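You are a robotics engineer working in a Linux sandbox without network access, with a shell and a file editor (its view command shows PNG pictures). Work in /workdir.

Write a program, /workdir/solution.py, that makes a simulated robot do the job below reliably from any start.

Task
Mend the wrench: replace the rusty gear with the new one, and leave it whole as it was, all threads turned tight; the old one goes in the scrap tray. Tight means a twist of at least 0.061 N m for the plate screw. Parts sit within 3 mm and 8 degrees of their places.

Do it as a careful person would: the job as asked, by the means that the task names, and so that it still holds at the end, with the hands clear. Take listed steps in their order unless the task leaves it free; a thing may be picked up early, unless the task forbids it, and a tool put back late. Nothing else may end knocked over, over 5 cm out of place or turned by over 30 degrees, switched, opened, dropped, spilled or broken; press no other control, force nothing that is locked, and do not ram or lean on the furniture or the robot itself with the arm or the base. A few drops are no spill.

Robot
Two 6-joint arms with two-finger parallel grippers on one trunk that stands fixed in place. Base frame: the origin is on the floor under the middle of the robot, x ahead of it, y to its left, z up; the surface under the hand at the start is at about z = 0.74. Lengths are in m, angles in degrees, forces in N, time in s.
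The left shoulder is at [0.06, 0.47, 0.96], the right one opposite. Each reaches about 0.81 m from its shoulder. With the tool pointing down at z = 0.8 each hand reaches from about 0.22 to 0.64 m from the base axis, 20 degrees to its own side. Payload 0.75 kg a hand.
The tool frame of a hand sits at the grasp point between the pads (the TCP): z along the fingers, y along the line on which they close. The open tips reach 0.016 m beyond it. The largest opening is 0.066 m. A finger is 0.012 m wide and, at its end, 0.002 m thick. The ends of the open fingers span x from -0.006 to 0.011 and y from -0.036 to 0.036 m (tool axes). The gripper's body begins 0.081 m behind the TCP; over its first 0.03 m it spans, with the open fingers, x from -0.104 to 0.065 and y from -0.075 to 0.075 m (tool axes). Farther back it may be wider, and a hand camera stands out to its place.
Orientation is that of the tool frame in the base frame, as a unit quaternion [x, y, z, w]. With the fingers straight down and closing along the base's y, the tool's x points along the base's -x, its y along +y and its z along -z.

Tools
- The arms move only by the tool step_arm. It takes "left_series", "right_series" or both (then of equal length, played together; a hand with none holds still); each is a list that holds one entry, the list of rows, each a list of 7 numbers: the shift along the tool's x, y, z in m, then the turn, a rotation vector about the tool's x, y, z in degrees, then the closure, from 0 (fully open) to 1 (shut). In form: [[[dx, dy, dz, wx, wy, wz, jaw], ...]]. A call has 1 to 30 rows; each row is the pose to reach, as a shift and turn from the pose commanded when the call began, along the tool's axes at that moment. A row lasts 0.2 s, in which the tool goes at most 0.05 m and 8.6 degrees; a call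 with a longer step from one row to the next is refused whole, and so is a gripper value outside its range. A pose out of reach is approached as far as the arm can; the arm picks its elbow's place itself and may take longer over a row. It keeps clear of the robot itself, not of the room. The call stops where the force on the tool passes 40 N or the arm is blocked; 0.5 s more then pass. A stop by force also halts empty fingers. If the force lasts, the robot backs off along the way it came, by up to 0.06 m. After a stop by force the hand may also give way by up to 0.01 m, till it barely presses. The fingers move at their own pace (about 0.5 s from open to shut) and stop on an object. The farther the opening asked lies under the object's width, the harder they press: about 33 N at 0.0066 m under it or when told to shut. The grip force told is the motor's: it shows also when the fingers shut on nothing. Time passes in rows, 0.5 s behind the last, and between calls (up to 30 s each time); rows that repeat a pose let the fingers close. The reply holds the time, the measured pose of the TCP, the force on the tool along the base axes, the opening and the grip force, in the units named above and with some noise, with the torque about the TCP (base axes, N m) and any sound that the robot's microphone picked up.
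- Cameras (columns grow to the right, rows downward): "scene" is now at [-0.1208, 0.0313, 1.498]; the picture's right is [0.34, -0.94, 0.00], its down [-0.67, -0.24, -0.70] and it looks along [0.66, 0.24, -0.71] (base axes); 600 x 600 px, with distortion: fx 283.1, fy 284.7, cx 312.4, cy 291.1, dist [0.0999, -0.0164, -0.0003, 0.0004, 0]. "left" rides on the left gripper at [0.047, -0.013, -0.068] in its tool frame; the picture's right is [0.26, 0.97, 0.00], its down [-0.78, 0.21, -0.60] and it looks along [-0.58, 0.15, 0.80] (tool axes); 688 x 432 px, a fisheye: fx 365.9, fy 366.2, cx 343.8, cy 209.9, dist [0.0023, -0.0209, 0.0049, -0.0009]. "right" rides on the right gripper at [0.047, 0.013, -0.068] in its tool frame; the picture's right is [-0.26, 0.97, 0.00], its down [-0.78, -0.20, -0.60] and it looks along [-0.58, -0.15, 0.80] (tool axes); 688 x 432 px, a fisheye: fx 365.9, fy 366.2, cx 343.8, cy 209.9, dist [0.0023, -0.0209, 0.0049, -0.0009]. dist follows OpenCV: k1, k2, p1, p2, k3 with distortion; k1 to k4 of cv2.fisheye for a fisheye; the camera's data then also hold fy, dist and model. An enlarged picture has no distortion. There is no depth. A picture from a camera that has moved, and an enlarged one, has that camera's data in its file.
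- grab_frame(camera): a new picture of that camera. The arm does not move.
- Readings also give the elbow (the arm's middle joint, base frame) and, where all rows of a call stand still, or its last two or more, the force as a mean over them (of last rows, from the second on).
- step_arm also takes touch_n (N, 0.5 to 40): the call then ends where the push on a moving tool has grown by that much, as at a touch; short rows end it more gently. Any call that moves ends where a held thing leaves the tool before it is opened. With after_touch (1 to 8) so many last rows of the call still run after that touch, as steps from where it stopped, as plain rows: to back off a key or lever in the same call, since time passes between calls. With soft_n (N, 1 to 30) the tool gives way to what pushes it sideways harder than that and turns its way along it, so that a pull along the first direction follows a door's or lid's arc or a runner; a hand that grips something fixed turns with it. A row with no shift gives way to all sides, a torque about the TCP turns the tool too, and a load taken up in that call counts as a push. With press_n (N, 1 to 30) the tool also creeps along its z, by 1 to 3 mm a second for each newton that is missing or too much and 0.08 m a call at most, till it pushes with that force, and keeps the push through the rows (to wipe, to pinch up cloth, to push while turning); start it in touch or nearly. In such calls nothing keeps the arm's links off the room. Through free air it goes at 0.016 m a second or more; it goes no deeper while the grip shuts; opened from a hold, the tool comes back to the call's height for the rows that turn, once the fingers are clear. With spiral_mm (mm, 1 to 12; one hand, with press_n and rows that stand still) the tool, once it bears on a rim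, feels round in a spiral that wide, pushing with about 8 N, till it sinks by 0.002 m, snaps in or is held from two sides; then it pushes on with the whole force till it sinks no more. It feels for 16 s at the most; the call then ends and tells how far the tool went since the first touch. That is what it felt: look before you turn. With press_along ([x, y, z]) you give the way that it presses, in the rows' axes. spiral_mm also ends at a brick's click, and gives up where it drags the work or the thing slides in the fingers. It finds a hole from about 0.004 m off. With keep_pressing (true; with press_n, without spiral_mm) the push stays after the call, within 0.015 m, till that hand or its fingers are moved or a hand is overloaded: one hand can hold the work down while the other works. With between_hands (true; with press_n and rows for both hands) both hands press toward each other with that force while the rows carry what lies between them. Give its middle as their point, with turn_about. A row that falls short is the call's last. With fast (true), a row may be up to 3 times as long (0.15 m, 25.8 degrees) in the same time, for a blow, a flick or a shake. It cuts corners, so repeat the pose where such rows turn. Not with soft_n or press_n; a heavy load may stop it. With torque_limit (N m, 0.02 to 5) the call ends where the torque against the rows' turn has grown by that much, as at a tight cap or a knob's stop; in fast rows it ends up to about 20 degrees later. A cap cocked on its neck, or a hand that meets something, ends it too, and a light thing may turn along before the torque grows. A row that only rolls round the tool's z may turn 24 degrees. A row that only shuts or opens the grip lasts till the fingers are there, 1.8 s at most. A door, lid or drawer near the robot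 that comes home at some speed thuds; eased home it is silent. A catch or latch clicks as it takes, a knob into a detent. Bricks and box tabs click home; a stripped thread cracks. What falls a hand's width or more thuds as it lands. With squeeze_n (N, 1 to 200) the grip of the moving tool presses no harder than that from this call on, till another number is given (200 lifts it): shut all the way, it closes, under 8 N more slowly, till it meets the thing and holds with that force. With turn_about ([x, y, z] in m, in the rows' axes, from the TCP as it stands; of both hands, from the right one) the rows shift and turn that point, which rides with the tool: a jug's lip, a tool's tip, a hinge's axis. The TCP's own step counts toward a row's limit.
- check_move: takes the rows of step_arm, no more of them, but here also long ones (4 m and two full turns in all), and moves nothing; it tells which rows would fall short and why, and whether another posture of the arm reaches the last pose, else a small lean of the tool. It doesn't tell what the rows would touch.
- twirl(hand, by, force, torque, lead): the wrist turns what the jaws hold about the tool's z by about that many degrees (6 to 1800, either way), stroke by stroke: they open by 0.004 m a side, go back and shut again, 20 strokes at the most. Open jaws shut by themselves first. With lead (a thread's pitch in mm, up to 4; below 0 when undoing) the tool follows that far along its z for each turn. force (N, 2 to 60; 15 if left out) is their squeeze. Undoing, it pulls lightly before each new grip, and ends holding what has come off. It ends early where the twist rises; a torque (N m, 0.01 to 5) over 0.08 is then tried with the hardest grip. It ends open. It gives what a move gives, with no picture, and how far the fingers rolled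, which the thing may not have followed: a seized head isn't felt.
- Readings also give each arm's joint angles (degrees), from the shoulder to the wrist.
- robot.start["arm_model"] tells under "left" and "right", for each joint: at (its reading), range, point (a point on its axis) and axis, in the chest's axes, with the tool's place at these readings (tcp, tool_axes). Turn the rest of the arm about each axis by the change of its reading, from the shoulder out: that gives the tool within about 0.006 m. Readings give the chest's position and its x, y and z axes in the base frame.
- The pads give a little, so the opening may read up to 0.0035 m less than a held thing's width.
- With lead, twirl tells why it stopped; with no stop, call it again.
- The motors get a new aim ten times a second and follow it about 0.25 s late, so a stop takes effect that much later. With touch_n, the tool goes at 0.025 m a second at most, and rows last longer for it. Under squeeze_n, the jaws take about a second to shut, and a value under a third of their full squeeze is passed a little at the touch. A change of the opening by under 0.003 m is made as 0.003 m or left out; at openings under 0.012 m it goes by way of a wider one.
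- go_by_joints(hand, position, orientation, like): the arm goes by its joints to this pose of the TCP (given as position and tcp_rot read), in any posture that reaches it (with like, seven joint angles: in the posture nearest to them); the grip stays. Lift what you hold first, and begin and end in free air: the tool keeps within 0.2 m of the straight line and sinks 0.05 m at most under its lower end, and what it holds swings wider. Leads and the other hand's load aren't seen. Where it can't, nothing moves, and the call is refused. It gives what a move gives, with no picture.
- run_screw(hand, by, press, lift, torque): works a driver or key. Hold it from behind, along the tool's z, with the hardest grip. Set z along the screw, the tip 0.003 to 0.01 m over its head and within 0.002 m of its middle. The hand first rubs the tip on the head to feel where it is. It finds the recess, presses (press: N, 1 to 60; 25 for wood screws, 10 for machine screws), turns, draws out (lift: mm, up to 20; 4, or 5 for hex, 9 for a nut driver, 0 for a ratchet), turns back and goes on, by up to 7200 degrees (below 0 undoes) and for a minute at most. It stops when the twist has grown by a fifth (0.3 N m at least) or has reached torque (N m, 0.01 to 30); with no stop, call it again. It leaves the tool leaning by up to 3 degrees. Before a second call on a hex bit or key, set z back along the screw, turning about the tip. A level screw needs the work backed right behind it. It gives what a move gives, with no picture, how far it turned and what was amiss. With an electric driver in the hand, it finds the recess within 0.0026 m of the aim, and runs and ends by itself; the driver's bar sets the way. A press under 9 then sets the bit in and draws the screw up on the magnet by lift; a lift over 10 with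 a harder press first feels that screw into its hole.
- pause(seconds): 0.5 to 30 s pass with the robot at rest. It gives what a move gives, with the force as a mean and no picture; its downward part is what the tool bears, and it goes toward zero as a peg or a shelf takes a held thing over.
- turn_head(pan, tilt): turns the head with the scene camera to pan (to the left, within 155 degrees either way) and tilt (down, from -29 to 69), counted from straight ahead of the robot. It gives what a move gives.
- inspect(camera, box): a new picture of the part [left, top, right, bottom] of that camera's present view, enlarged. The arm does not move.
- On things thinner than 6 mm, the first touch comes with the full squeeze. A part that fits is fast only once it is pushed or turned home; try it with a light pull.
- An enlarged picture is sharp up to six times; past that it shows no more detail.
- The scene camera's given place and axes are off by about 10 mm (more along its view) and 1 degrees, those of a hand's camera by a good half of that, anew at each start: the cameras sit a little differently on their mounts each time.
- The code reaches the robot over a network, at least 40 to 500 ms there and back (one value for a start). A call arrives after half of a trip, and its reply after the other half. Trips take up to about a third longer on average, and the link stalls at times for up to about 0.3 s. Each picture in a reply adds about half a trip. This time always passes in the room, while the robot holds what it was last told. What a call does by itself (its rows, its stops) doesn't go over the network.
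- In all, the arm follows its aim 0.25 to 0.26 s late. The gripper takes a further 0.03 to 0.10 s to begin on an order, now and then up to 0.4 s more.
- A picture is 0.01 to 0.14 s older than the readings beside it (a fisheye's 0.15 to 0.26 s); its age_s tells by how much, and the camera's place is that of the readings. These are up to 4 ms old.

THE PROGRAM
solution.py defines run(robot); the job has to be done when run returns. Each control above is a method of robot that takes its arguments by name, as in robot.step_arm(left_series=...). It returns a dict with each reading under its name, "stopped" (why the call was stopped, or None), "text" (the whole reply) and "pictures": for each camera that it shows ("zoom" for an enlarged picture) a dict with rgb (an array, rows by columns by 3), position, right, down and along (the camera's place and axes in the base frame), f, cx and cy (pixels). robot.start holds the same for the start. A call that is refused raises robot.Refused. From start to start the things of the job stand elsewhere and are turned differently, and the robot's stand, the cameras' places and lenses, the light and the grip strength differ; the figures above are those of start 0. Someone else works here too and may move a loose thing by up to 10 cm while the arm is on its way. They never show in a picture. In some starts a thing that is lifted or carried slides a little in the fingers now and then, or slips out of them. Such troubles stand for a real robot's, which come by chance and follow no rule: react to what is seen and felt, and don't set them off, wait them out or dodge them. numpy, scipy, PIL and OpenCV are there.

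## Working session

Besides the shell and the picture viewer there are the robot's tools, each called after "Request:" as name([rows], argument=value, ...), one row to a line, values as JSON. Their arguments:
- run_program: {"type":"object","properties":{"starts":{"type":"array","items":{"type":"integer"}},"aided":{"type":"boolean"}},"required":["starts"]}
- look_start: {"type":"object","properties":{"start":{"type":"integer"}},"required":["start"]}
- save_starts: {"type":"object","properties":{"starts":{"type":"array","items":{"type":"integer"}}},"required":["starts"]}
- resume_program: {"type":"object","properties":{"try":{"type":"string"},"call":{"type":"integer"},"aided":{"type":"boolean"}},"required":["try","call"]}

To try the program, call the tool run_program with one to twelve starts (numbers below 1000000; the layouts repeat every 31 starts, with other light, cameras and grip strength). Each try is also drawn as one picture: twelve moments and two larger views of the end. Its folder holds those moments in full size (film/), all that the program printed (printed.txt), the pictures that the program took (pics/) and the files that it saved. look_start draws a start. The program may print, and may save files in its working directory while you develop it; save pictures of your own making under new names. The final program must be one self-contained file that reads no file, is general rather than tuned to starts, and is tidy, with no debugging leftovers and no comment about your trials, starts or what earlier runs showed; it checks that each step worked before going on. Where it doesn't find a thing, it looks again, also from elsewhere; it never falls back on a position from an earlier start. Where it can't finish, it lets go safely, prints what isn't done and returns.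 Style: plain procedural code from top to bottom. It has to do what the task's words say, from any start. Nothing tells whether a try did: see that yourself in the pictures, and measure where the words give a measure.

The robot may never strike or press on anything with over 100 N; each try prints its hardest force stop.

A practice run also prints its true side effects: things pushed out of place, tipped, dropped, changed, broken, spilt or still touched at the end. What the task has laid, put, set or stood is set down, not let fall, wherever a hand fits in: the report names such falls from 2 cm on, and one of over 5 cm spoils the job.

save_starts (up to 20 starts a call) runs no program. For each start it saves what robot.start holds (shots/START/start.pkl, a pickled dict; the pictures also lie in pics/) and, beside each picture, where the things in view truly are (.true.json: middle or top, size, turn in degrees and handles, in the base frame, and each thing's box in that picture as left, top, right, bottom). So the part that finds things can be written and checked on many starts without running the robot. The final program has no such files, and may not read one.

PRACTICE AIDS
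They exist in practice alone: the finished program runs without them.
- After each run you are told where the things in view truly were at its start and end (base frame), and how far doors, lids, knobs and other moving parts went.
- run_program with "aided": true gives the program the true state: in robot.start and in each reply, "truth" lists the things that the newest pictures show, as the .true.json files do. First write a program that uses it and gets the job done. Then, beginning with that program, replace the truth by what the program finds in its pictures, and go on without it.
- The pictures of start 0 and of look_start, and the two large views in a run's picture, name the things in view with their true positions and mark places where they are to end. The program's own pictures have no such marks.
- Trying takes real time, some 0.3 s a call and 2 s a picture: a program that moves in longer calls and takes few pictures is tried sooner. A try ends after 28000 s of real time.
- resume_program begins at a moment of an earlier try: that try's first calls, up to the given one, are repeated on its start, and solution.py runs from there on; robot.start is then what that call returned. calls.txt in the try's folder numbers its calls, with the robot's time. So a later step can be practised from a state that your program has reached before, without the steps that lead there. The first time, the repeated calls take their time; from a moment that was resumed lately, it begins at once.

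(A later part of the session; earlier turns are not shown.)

```bash
cd /workdir && cat src/h_job.py; cat dev/x20.py dev/devkit.py dev/mk.py
```

```text
# ---------------------------------------------------------------- finding and moving things

# For each thing: where the tool holds it, how wide the jaws open for that, and its width there.
GRIPS = {"lever": (upright([0, 0, 18.5 * MM], 90) @ frame([-2 * MM, 0, 0]), 24 * MM, 12.8 * MM),
         "plate": (upright([0, 0, 22 * MM], -90) @ frame([-3 * MM, 0, 0]), 46 * MM, 34.2 * MM),
         "rusty gear": (upright([0, 0, 54 * MM], -90) @ frame([-3 * MM, 0, 0]), 32 * MM, 18.6 * MM),
         "new gear": (upright([0, 0, 54 * MM], -90) @ frame([-3 * MM, 0, 0]), 32 * MM, 18.6 * MM)}
# How high over its seat a part first meets the wrench.
ENTRIES = {"lever": 10 * MM, "plate": 27 * MM, "new gear": 22 * MM}
SPOTS = [frame([x * MM, y * MM, 0]) @ yawed(-90) for x, y in ((0, 100), (-75, 0), (-75, -70), (-20, 170), (-75, 60), (40, 120))]
PLATE_SPOTS = [frame([-80 * MM, 148 * MM, 8 * MM]), *(frame([-87 * MM, y * MM, 0]) @ yawed(-90) for y in (60, -60, 0, 225))]


def wake(robot):
    cell.robot, cell.reading = robot, robot.start
    cell.arms = {hand: arm_of(robot.start, hand) for hand in ("left", "right")}
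    cell.command = {hand: read_pose(hand) for hand in cell.arms}
    cell.jaw = {hand: 0.0 for hand in cell.arms}
    cell.mount = inverse(read_pose()) @ told_camera(robot.start["pictures"]["left"])
    cell.errors, cell.error_doubt, cell.sightings = 0 * ERROR_SIZES, np.diag(ERROR_SIZES ** 2), []
    cell.slack, cell.trim = SLACK.copy(), np.zeros(3)
    cell.places = {"board": (None, frame()), "body": (None, frame())}
    cell.places.update({name: (on, frame(place)) for name, (on, place) in SEATS.items() if name != "new gear"})


def stand_back(hand):
    send(hand, [upright([0.27, 0.42 if hand == "left" else -0.42, 1.0], 0)])


def survey():
    """Find the board, and learn from several views of it where the left hand truly is."""
    stand_back("right")
    stand_back("left")
    for pan, tilt in ((0, 52), (20, 45), (-20, 45)):
        order("turn_head", pan=pan, tilt=tilt)
        board = find_board()
        if board is not None:
            break
    else:
        raise Unfinished("the work board was not found")
    cell.board = frame(board[:3, 3], turn(UP * turn_vector(board)[2]))
    for name in ("new gear", "tray"):
        cell.places.update({name: (None, pose) for pose in patches(name, cell.overview)[:1]})
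    glide(upright([0, 0.09, 0.16], -90), 50 * MM)
    look_at_fingers()
    set_jaws(WIDEST)
    look()
    for place, yaw in (([-0.02, 0.09, 0.14], -170), ([0, 0.01, 0.11], -90), ([-0.02, 0, 0.11], 0), ([0, -0.03, 0.095], 90)):
        glide(leaned(upright(place, yaw)))
        look([0, -0.015, 0.02], 0.07)


def view_from(yaw, place, radius=0.05, doubts=None):
    """Look at a place from one side, with the fingers out of the way."""
    travel(upright([*place[:2], 0.05 + radius], yaw) @ frame([0.015, 0, 0]), WIDEST)
    return look([*place[:2], 0.025], radius, doubts)


def likely_places(name):
    """Where a thing was last, then where the cameras show its tint."""
    if name in cell.places:
        yield place_of(name)[:3, 3]
        yield from (pose[:3, 3] for pose in patches(name, cell.views[0])[:2])
    travel(upright([-0.05, 0.15, 0.2], 0))
    stand_back("left")
    if find_board() is not None:
        yield from (pose[:3, 3] for pose in patches(name, cell.overview)[:3])
    for place in ([-0.03, 0.18], [-0.03, -0.05], [0.06, 0.08]):
        view_from(0, place, 0.15)
        yield from (pose[:3, 3] for pose in patches(name, cell.views[0])[:2])


def find(name):
    for place in likely_places(name):
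        for yaw in (0, -90):
            view_from(yaw, place, 0.09 if name == "tray" else 0.055)
            if recognise(name, place):
                return
    raise Unfinished(f"the {name} was not found")


def find_ball(name):
    """Turn a gear's frame so that the detent ball of its drive faces along -y."""
    pose = place_of(name)
    contrasts = np.full(4, np.nan)
    for side in (45, 225, 135, 315):
        yaw = np.arctan2(pose[1, 0], pose[0, 0]) / DEG + side
        if abs(roll_for(upright(pose[:3, 3], yaw))) < 170 * DEG and not (contrasts > 0.08).any():
            if name in view_from(yaw, pose[:3, 3], 0.045, {name: flat(1, 1)}):
                contrasts = np.fmax(contrasts, ball_contrasts(name))
    cell.places[name] = (None, place_of(name) @ yawed(90 * np.argmax(np.nan_to_num(contrasts, nan=0.05))))


def grip_of(name):
    """A pose of the tool that holds the thing, within the wrist's roll both here and at the thing's seat."""
    grips = [yawed(yaw) @ GRIPS[name][0] for yaw in ((0, 90, 180, 270) if name.endswith("gear") else (0, 180))]
    grip = place_of(name) @ next(grip for grip in grips if abs(roll_for(place_of(name) @ grip)) < 165 * DEG)
    return leaned(grip, grip[:3, 1])


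def look_at_load():
    """Find how the held thing lies in the fingers."""
    name = held()
    lever = moved_over(cell.places[name][1][:3, 3] - TIPS)
    doubts = {n: flat(0.6, 0) for n in SCREWS if name == "plate"}
    for doubt in (spread([1, 0.2, 1], [0.4, 2, 1]), spread([4, 0.3, 4], [0.6, 8, 2])):
        if name in look(carry(place_of(name), corners_of(name).mean(0)), 0.05, {name: lever @ doubt @ lever.T, **doubts}):
            return True
    return False


def take(name):
    """Grip a thing and lift it off what it is on."""
    _, width, size = GRIPS[name]
    for _ in range(4):
        loose = cell.places[name][0] is None
        if loose:
            find(name)
            if name == "new gear":
                find_ball(name)
        hover = corners_of(name)[:, 2].max() - GRIPS[name][0][2, 3] + 28 * MM
        travel(raised(grip_of(name), hover), width)
        point = carry(place_of(name), corners_of(name).mean(0))
        if name not in look(point, 0.05, {name: flat(1, 2)}) and loose:
            continue
        goal = grip_of(name)
        centre(goal, 1.5 * MM)
        if lower(goal):
            centre(goal, MM)
            set_jaws(0)
            if abs(opening() - size) < 2 * MM:
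                cell.grip = opening()
                attach(name, "hand")
                if draw_off(name, loose):
                    return
                attach(name, SEATS[name][0])
        set_jaws(width)
        lift(raised(goal, hover))
    raise Unfinished(f"the {name} could not be taken")


def draw_off(name, loose):
    """Raise what the fingers have gripped; the lever needs a pull."""
    start = tool_pose()
    for _ in range(12 if name == "lever" and not loose else 0):
        if miss(start)[2] > -4 * MM and push() > -32:
            steer(start, 0, force=-4)
    if lift(raised(start, 5 * MM if loose else ENTRIES.get(name, 22 * MM))):
        return True
    lower(start)
    return False


def release(name, on, pose):
    """Let the held thing go, which now lies on the other at this pose, and rise clear of it."""
    cell.places[name] = (on, pose)
    relax()
    set_jaws(GRIPS[name][1])
    lift(raised(tool_pose(), 8 * MM))


def set_down(name, pose):
    """Stand the held thing at this pose; returns whether it met the top at the right height."""
    travel(raised(pose, 35 * MM) @ inverse(cell.places[name][1]))
    look_at_load()
    goal = pose @ inverse(cell.places[name][1])
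    lower(raised(goal, 4 * MM))
    centre(goal, MM)
    lower(raised(goal, -3 * MM), force=4.5, pace=2 * MM)
    if miss(goal)[2] < -3 * MM:
        return False
    release(name, None, pose)
    return True


def outline_of(name, pose):
    points = np.vstack([corners_of(name), *(part["edges"][:, :3] for part in SHAPES[name])])
    return carry(pose, np.vstack([points, points.mean(0)]))[:, :2]


def park(name):
    """Put the held thing aside, where it has room."""
    others = KDTree(np.vstack([outline_of(n, pose) for n, (on, pose) in cell.places.items() if on is None and n != "board"]))
    spots = PLATE_SPOTS if name == "plate" else SPOTS
    for spot in sorted(spots, key=lambda spot: -min(others.query(outline_of(name, spot))[0].min(), 28 * MM))[:3]:
        if set_down(name, spot):
            return
    raise Unfinished(f"no free place was found for the {name}")


def scrap(name):
    """Stand the held thing in the tray."""
    for _ in range(3):
        floor = place_of("tray")[:3, 3] + UP * 4 * MM
        pose = frame(floor) @ yawed(90)
        travel(raised(pose, 50 * MM) @ inverse(cell.places[name][1]))
        if "tray" not in look(floor, 0.12, {"tray": flat(3, 4)}):
            park(name)
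            find("tray")
            take(name)
        elif set_down(name, frame(place_of("tray")[:3, 3] + UP * 4 * MM) @ yawed(90)):
            return
    raise Unfinished(f"the {name} is not in the tray")


def seat(name):
    """Feed the held part into its place in the wrench, feeling round for the way in."""
    def goal(height, aside=(0, 0)):
        return leaned(seat_of(name) @ frame([*aside, height]) @ inverse(cell.places[name][1]))

    entry = ENTRIES[name]
    travel(goal(entry + 14 * MM))
    for aside in np.vstack([[0, 0], [0, 0], disc(0.8 * MM, 6), disc(1.5 * MM, 6)]):
        look_at_load()
        lower(goal(entry + 3 * MM, aside))
        centre(goal(0, aside), 0.4 * MM)
        for height in (entry - 4 * MM, 10 * MM, 0) if name == "plate" else (entry - 4 * MM, 0):
            lower(goal(height - MM, aside), force=4.5, pace=2 * MM)
            centre(goal(0, aside), 0.6 * MM)
        if name == "lever" and miss(goal(0))[2] > -6 * MM:
            for _ in range(10):
                if "snap" not in cell.reading["text"] and push() < 24:
                    steer(goal(0, aside), 0, force=3)
        if miss(goal(0))[2] > -1.8 * MM:
            release(name, SEATS[name][0], frame(SEATS[name][1]))
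            return
        lift(goal(entry + 4 * MM))
    raise Unfinished(f"the {name} would not go into its place")


def move(name, put):
    """Take a thing and put it somewhere; if it slips out of the fingers, find it and begin again."""
    for _ in range(5):
        try:
            take(name)
            put(name)
            return
        except Dropped:
            cell.places[held()] = (None, frame(place_of(held())[:3, 3] * [1, 1, 0]))
    raise Unfinished(f"the {name} keeps slipping out of the fingers")


# ---------------------------------------------------------------- the screws

SCREW_OPENING = 16 * MM


def inspect_screws():
    """Find, from two sides, how the screws and the pawl's stem stand."""
    views = []
    for yaw in (0, 90):
        travel(upright([0, -0.045, 0.088], yaw) @ frame([0.015, 0, 0]), WIDEST)
        look([0, -0.042, 0.036], 0.035, {"plate": flat(0.5, 0.7)})
        views.append(cell.views[-1])
    identify("pawl", "body", [frame(STEM) @ yawed(yaw) for yaw in (-10, 0, 10)], flat(0.7, 4), views)
    for name in SCREWS:
        hole = SEATS[name][1]
        guesses = [frame(hole + UP * height * MM) for height in (0, 2.5, 5, 8.5)]
        guesses += [frame(hole - UP * 3.7 * MM, turn([*axis, 0])) @ frame(UP * 12.5 * MM)
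                    for lean, count in ((13, 6), (26, 10), (39, 14)) for axis in disc(lean * DEG, count)]
        identify(name, "plate", guesses, spread(0.8, 4), views)


def height_of(name):
    """How far a screw's head stands over the plate."""
    return (cell.places[name][1][:3, 3] - SEATS[name][1])[2]


def screw_grip(name, wrist, height=50.3 * MM):
    """The pose of the tool that holds a screw's head with the wrist rolled to this angle."""
    place = np.r_[carry(place_of("body"), SEATS[name][1])[:2], height]
    return leaned(upright(place, wrist - roll_for(upright(place, 0)) / DEG) @ frame([-1.5 * MM, 0, 0]))


def reach_screw(name, wrist):
    goal = screw_grip(name, wrist)
    if np.linalg.norm(miss(goal)[:2]) > 0.05:
        travel(raised(goal, 0.03))
    lift(raised(tool_pose(), miss(goal)[2] + 14 * MM))
    glide(leaned(raised(goal, 20 * MM)), SCREW_OPENING)
    centre(goal, 1.5 * MM)
    lower(raised(goal, 0.5 * MM), pace=2.5 * MM)


def stroke(name, degrees, **options):
    """Take a new grip on a screw's head and turn it; returns why the hand stopped, or None."""
    roll(read_angles()[5] / DEG - degrees / 2, SCREW_OPENING)
    goal = screw_grip(name, degrees / 2)
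    for attempt in range(5):
        step = miss(goal)
        if np.linalg.norm(step[:2]) < 0.9 * MM and abs(step[2]) < 0.8 * MM:
            break
        steer(goal, np.clip(step[2], -2 * MM, 2 * MM) * (abs(step[2]) > 0.8 * MM))
    if attempt:
        relax()
    return roll(degrees, 0, **options)


def on_head():
    return 5 * MM < opening() < 9 * MM


def undo_screws():
    """Turn both screws out of their threads; they stay standing in the plate."""
    for _ in range(3):
        fast = [name for name in SCREWS if height_of(name) < 4 * MM]
        if not fast:
            return
        for name in fast:
            reach_screw(name, -160)
            for _ in range(int((6.3 * MM - height_of(name)) / (0.62 * MM))):
                stroke(name, -320)
            set_jaws(SCREW_OPENING)
        inspect_screws()
    raise Unfinished("the plate's screws did not come loose")


def stand_up(name):
    """Pinch a screw that leans on the rim of its hole upright, so that it drops in."""
    lean = place_of(name)[:2, 3] - seat_of(name)[:2, 3]
    wrist = (roll_for(upright(seat_of(name)[:3, 3], np.arctan2(lean[1], lean[0]) / DEG + 90)) / DEG + 90) % 180 - 90
    goal = screw_grip(name, wrist, 55 * MM)
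    travel(raised(goal, 16 * MM), 2 * np.linalg.norm(lean) + 17 * MM)
    centre(goal, MM)
    lower(goal, pace=2.5 * MM)
    centre(goal)
    relax()
    set_jaws(0)
    set_jaws(SCREW_OPENING)


def drive_home(name):
    """Run a screw down till it bears, then tighten it; returns whether it resists the twist asked for."""
    reach_screw(name, 160)
    stops = 0
    for _ in range(16):
        stops = stops + 1 if stroke(name, 320, torque_limit=0.04) else 0
        if stops == 2:
            break
    for _ in range(3):
        stroke(name, 100)
        stroke(name, 100)
        tight = bool(stroke(name, 100, torque_limit=0.061))
        if tight:
            break
    set_jaws(SCREW_OPENING)
    return tight


def tighten_screws():
    for _ in range(6):
        inspect_screws()
        perched = [name for name in SCREWS if height_of(name) > 6.3 * MM or place_of(name)[2, 2] < np.cos(15 * DEG)]
        if not perched:
            break
        stand_up(perched[0])
    tight = {name: drive_home(name) for name in SCREWS}
    inspect_screws()
    return tight
def step(tag): log('=====',tag,'t',cell.reading['t'],'slack',cell.slack/DEG); truth(); checkpoint(tag)
def run(robot):
    wake(Spy(robot))
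    try:
        survey(); log('errors',cell.errors[:12]/DEG, {n:p6(cell.places[n][1]) for n in ('new gear','tray') if n in cell.places}); step('survey')
        move('lever',park); step('lever')
        undo_screws(); step('undone')
        move('plate',park); step('plate')
        find('tray'); move('rusty gear',scrap); step('rusty')
        move('new gear',seat); step('gear')
        move('plate',seat); step('covered')
        log(tighten_screws()); step('tight')
        move('lever',seat); step('done')
        travel(upright([-.03,0,.12],0),WIDEST); look([0,-.02,.03],.06); stand_back('left')
    except Exception as e:
        import traceback; log(traceback.format_exc()); truth(); snap()
    pickle.dump(DEV.rec, open('rec.pkl', 'wb'))


# ================================================================ development only
import pickle, builtins, time, os
np.set_printoptions(precision=2, suppress=True, linewidth=220)
_f = open('log.txt', 'w')
U6 = np.repeat([MM, DEG], 3)
DEV = SimpleNamespace(quiet=False, calls=0, n=0, verbose=True, truth=None, keep=True, last=-1, rec=[])
def log(*a): builtins.print('[%d]' % DEV.calls, *a, file=_f, flush=True)
def p6(T, ref=None): return (gap(T, frame() if ref is None else ref) / U6).round(2)
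def t6(T):
    P = T @ DOWN; yaw = np.arctan2(P[1, 0], P[0, 0]) / DEG
    return np.r_[p6(P @ yawed(-yaw))[:5], round(yaw, 1)]
def _dots(im, uv, col, r=.8):
    for u in uv:
        if np.all(np.abs(u) < 5000): cv2.circle(im, (int(u[0]*16), int(u[1]*16)), int(r*16), col, -1, cv2.LINE_AA, 4)
def fitted(things, res):
    T = {n: {**t, 'pose': res[n]['pose']} for n, t in things.items()}
    return poses_after(T, {n: np.zeros((6, 1)) for n in T}, np.zeros(1))[0]
def overlay(pic, things, res):
    im = (255*(pic['rgb']/255.)**.7).astype(np.uint8)
    poses = fitted(things, res)
    bl = [(t['shape'], poses[n]) for n, t in things.items()]
    for n, t in things.items():
        s = samples_in_view(pic, poses['camera'], t['shape'], poses[n], bl)
        if s:
            o, st = edge_candidates(pic['rgb'].astype(np.float32), s['pixels'], s['normals'], s['look'], 5)
            ok = (st*np.exp(-.5*o**2)).max(1) > .2
            _dots(im, s['pixels'][ok], (0, 255, 0)); _dots(im, s['pixels'][~ok], (255, 0, 255))
    return im
_fit = fit
def fit(pictures, things):
    t0 = time.process_time(); result = _fit(pictures, things); t0 = time.process_time() - t0
    if not DEV.verbose or DEV.quiet: return result
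    cam, prior = result['camera']['pose'], things['camera']['pose']
    at = frame([0, 0, .12])
    log('fit %.1fs' % t0, 'cam', p6(cam @ at, prior @ at), ' '.join('%s %d%%/%d' % (n, 100*r['share'], r['shown']) for n, r in result.items() if r['shown']))
    for n, t in things.items():
        if t['doubt'].any() and n != 'camera' and result[n]['shown']:
            P = result[n]['pose']
            log('    ', n, 'on', t['on'], p6(DOWN @ P if t['on'] == 'hand' else P), 'sd', np.sqrt(np.diag(result[n]['doubt'])) / U6)
    if DEV.keep:
        DEV.n = DEV.n + 1 if DEV.last == DEV.calls else 0; DEV.last = DEV.calls
        if DEV.n == 0: pickle.dump(pictures, open('pic_%04d.pkl' % DEV.calls, 'wb'))
        pickle.dump(dict(result=result, things={n: {k: v for k, v in t.items() if k != 'shape'} for n, t in things.items()}), open('fit_%04d_%d.pkl' % (DEV.calls, DEV.n), 'wb'))
    return result
def _logged(f):
    def g(*a, **k):
        r = f(*a, **k); state(f.__name__ + (' miss %s' % (miss(a[0])[:3] / MM).round(1) if f.__name__ in ('steer', 'glide') else '')); return r
    return g
steer, glide, roll, set_jaws, relax = map(_logged, (steer, glide, roll, set_jaws, relax))
_identify = identify
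def identify(name, on, guesses, doubt, views=None):
    DEV.quiet = True; t0 = time.process_time(); R = []
    global fit
    f0 = fit
    def f(p, t):
        r = f0(p, t); R.append(r[name]); return r
    fit = f
    try: ok = _identify(name, on, guesses, doubt, views)
    finally: fit = f0; DEV.quiet = False
    sc = np.array([r['shown'] * (r['share'] - .4) for r in R]); o = np.argsort(-sc)[:4]
    log('identify', name, ok, len(R), 'guesses %.1fs' % (time.process_time() - t0), o, sc[o].round(), *([p6(R[o[0]]['pose']), '%d%%/%d' % (100 * R[o[0]]['share'], R[o[0]]['shown'])] if R else []))
    return ok
def _traced(f):
    def g(*a, **k):
        log('>>', f.__name__, *[x if isinstance(x, (str, int, float)) else getattr(x, '__name__', '') for x in a], k or ''); r = f(*a, **k)
        if r is not None: log('<<', f.__name__, [p6(x)[[0, 1, 5]] for x in r] if f.__name__ == 'patches' else r)
        return r
    return g
for _n in 'take find find_ball set_down seat park scrap draw_off release stroke stand_up drive_home inspect_screws ball_contrasts patches reach_screw'.split():
    if _n in globals(): globals()[_n] = _traced(globals()[_n])
class Spy:
    def __init__(self, robot): self.r = robot; self.start = robot.start; self.Refused = robot.Refused
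    def __getattr__(self, name):
        def f(**kw):
            r = getattr(self.r, name)(**kw); DEV.calls += 1
            if r.get('truth'): DEV.truth = r['truth']
            extra = [l for l in r['text'].split('\n') if l and not l.startswith(('t:', 'left_', 'right_', 'chest', 'head pan', 'stops so far', 'stopped in', 'left joints allow', 'right joints allow'))]
            if 'left_position' in r and (r['stopped'] or extra): log(name, 'STOP' if r['stopped'] else '', r['stopped'], extra)
            return r
        return f
def state(tag=''):
    r = cell.reading; q = read_angles()
    DEV.rec.append((DEV.calls, tag.split()[0] if tag else '', q, angles_for(cell.arms['left'], cell.command['left'], q) - q, r.get('left_mean force', r['left_contact_force']), r['left_wrist_torque'], r['stopped'], held()))
    if len(DEV.rec) % 10 == 0: pickle.dump(DEV.rec, open('rec.pkl', 'wb'))
    log(tag, 't', r['t'], 'tool', t6(tool_pose()), 'lag', (angles_for(cell.arms['left'], cell.command['left'], q) - q) / DEG, 'F', r.get('left_mean force', r['left_contact_force']), 'T', r['left_wrist_torque'], 'w', r['left_width'], r['left_finger_force'])
def checkpoint(name):
    d = {k: v for k, v in vars(cell).items() if k not in ('robot', 'reading', 'pictures', 'views', 'overview')}
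    d['reading'] = {k: v for k, v in cell.reading.items() if k != 'pictures'}
    pickle.dump((DEV.calls, d), open('cp_%s.pkl' % name, 'wb')); log('CHECKPOINT', name)
def restore(robot):
    robot = Spy(robot); blob = BLOBS[min(BLOBS, key=lambda t: abs(t - robot.start['t']))]
    import base64, zlib
    DEV.calls, d = pickle.loads(zlib.decompress(base64.b64decode(blob))); vars(cell).update(d); cell.robot = robot
def truth(names=None, cam='scene'):
    r = cell.robot.grab_frame(camera=cam); T = r.get('truth')
    if isinstance(T, dict): T = T.get('things', T)
    for t in T or []:
        if t['name'] == 'blue work board': DEV.x0 = t['centre'][0] - .035
    log('   truth', '; '.join('%s (%.0f %.0f %.0f) y%.0f t%.0f' % (t['name'].replace('ratchet cover ', '').replace('red reversing ', ''), (t['centre'][0] - getattr(DEV, 'x0', 0)) / MM, (t['centre'][1] - .088) / MM, (t['foot_top_z'][0] - .752) / MM, (t['yaw'] + 270) % 360 - 180, t['tilt'])
        for t in T or [] if 'centre' in t and not any(n in t['name'] for n in ('board', 'leaflet', 'hex')) and (names is None or any(n in t['name'] for n in names))))
def snap(point=None, radius=.03):
    p = cell.robot.grab_frame(camera='left')['pictures']['left']
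    if point is not None: enlarged('left', p, camera_model(read_angles())[0], point, radius)
import sys,glob,base64,zlib,pickle
# usage: mk.py experiment.py [checkpoint.pkl ...]
src=''.join(open(f).read() for f in sorted(glob.glob('/workdir/src/*.py')))
src+=open('/workdir/dev/devkit.py').read()
B={}
for f in sys.argv[2:]:
    b=open(f,'rb').read(); n,d=pickle.loads(b); print(f,'resume at call',n,'t',d['reading']['t'])
    B[d['reading']['t']]=base64.b64encode(zlib.compress(b)).decode()
src+='BLOBS = %r\n'%B
src+=open(sys.argv[1]).read()
open('/workdir/solution.py','w').write(src); compile(src,'s','exec')
```

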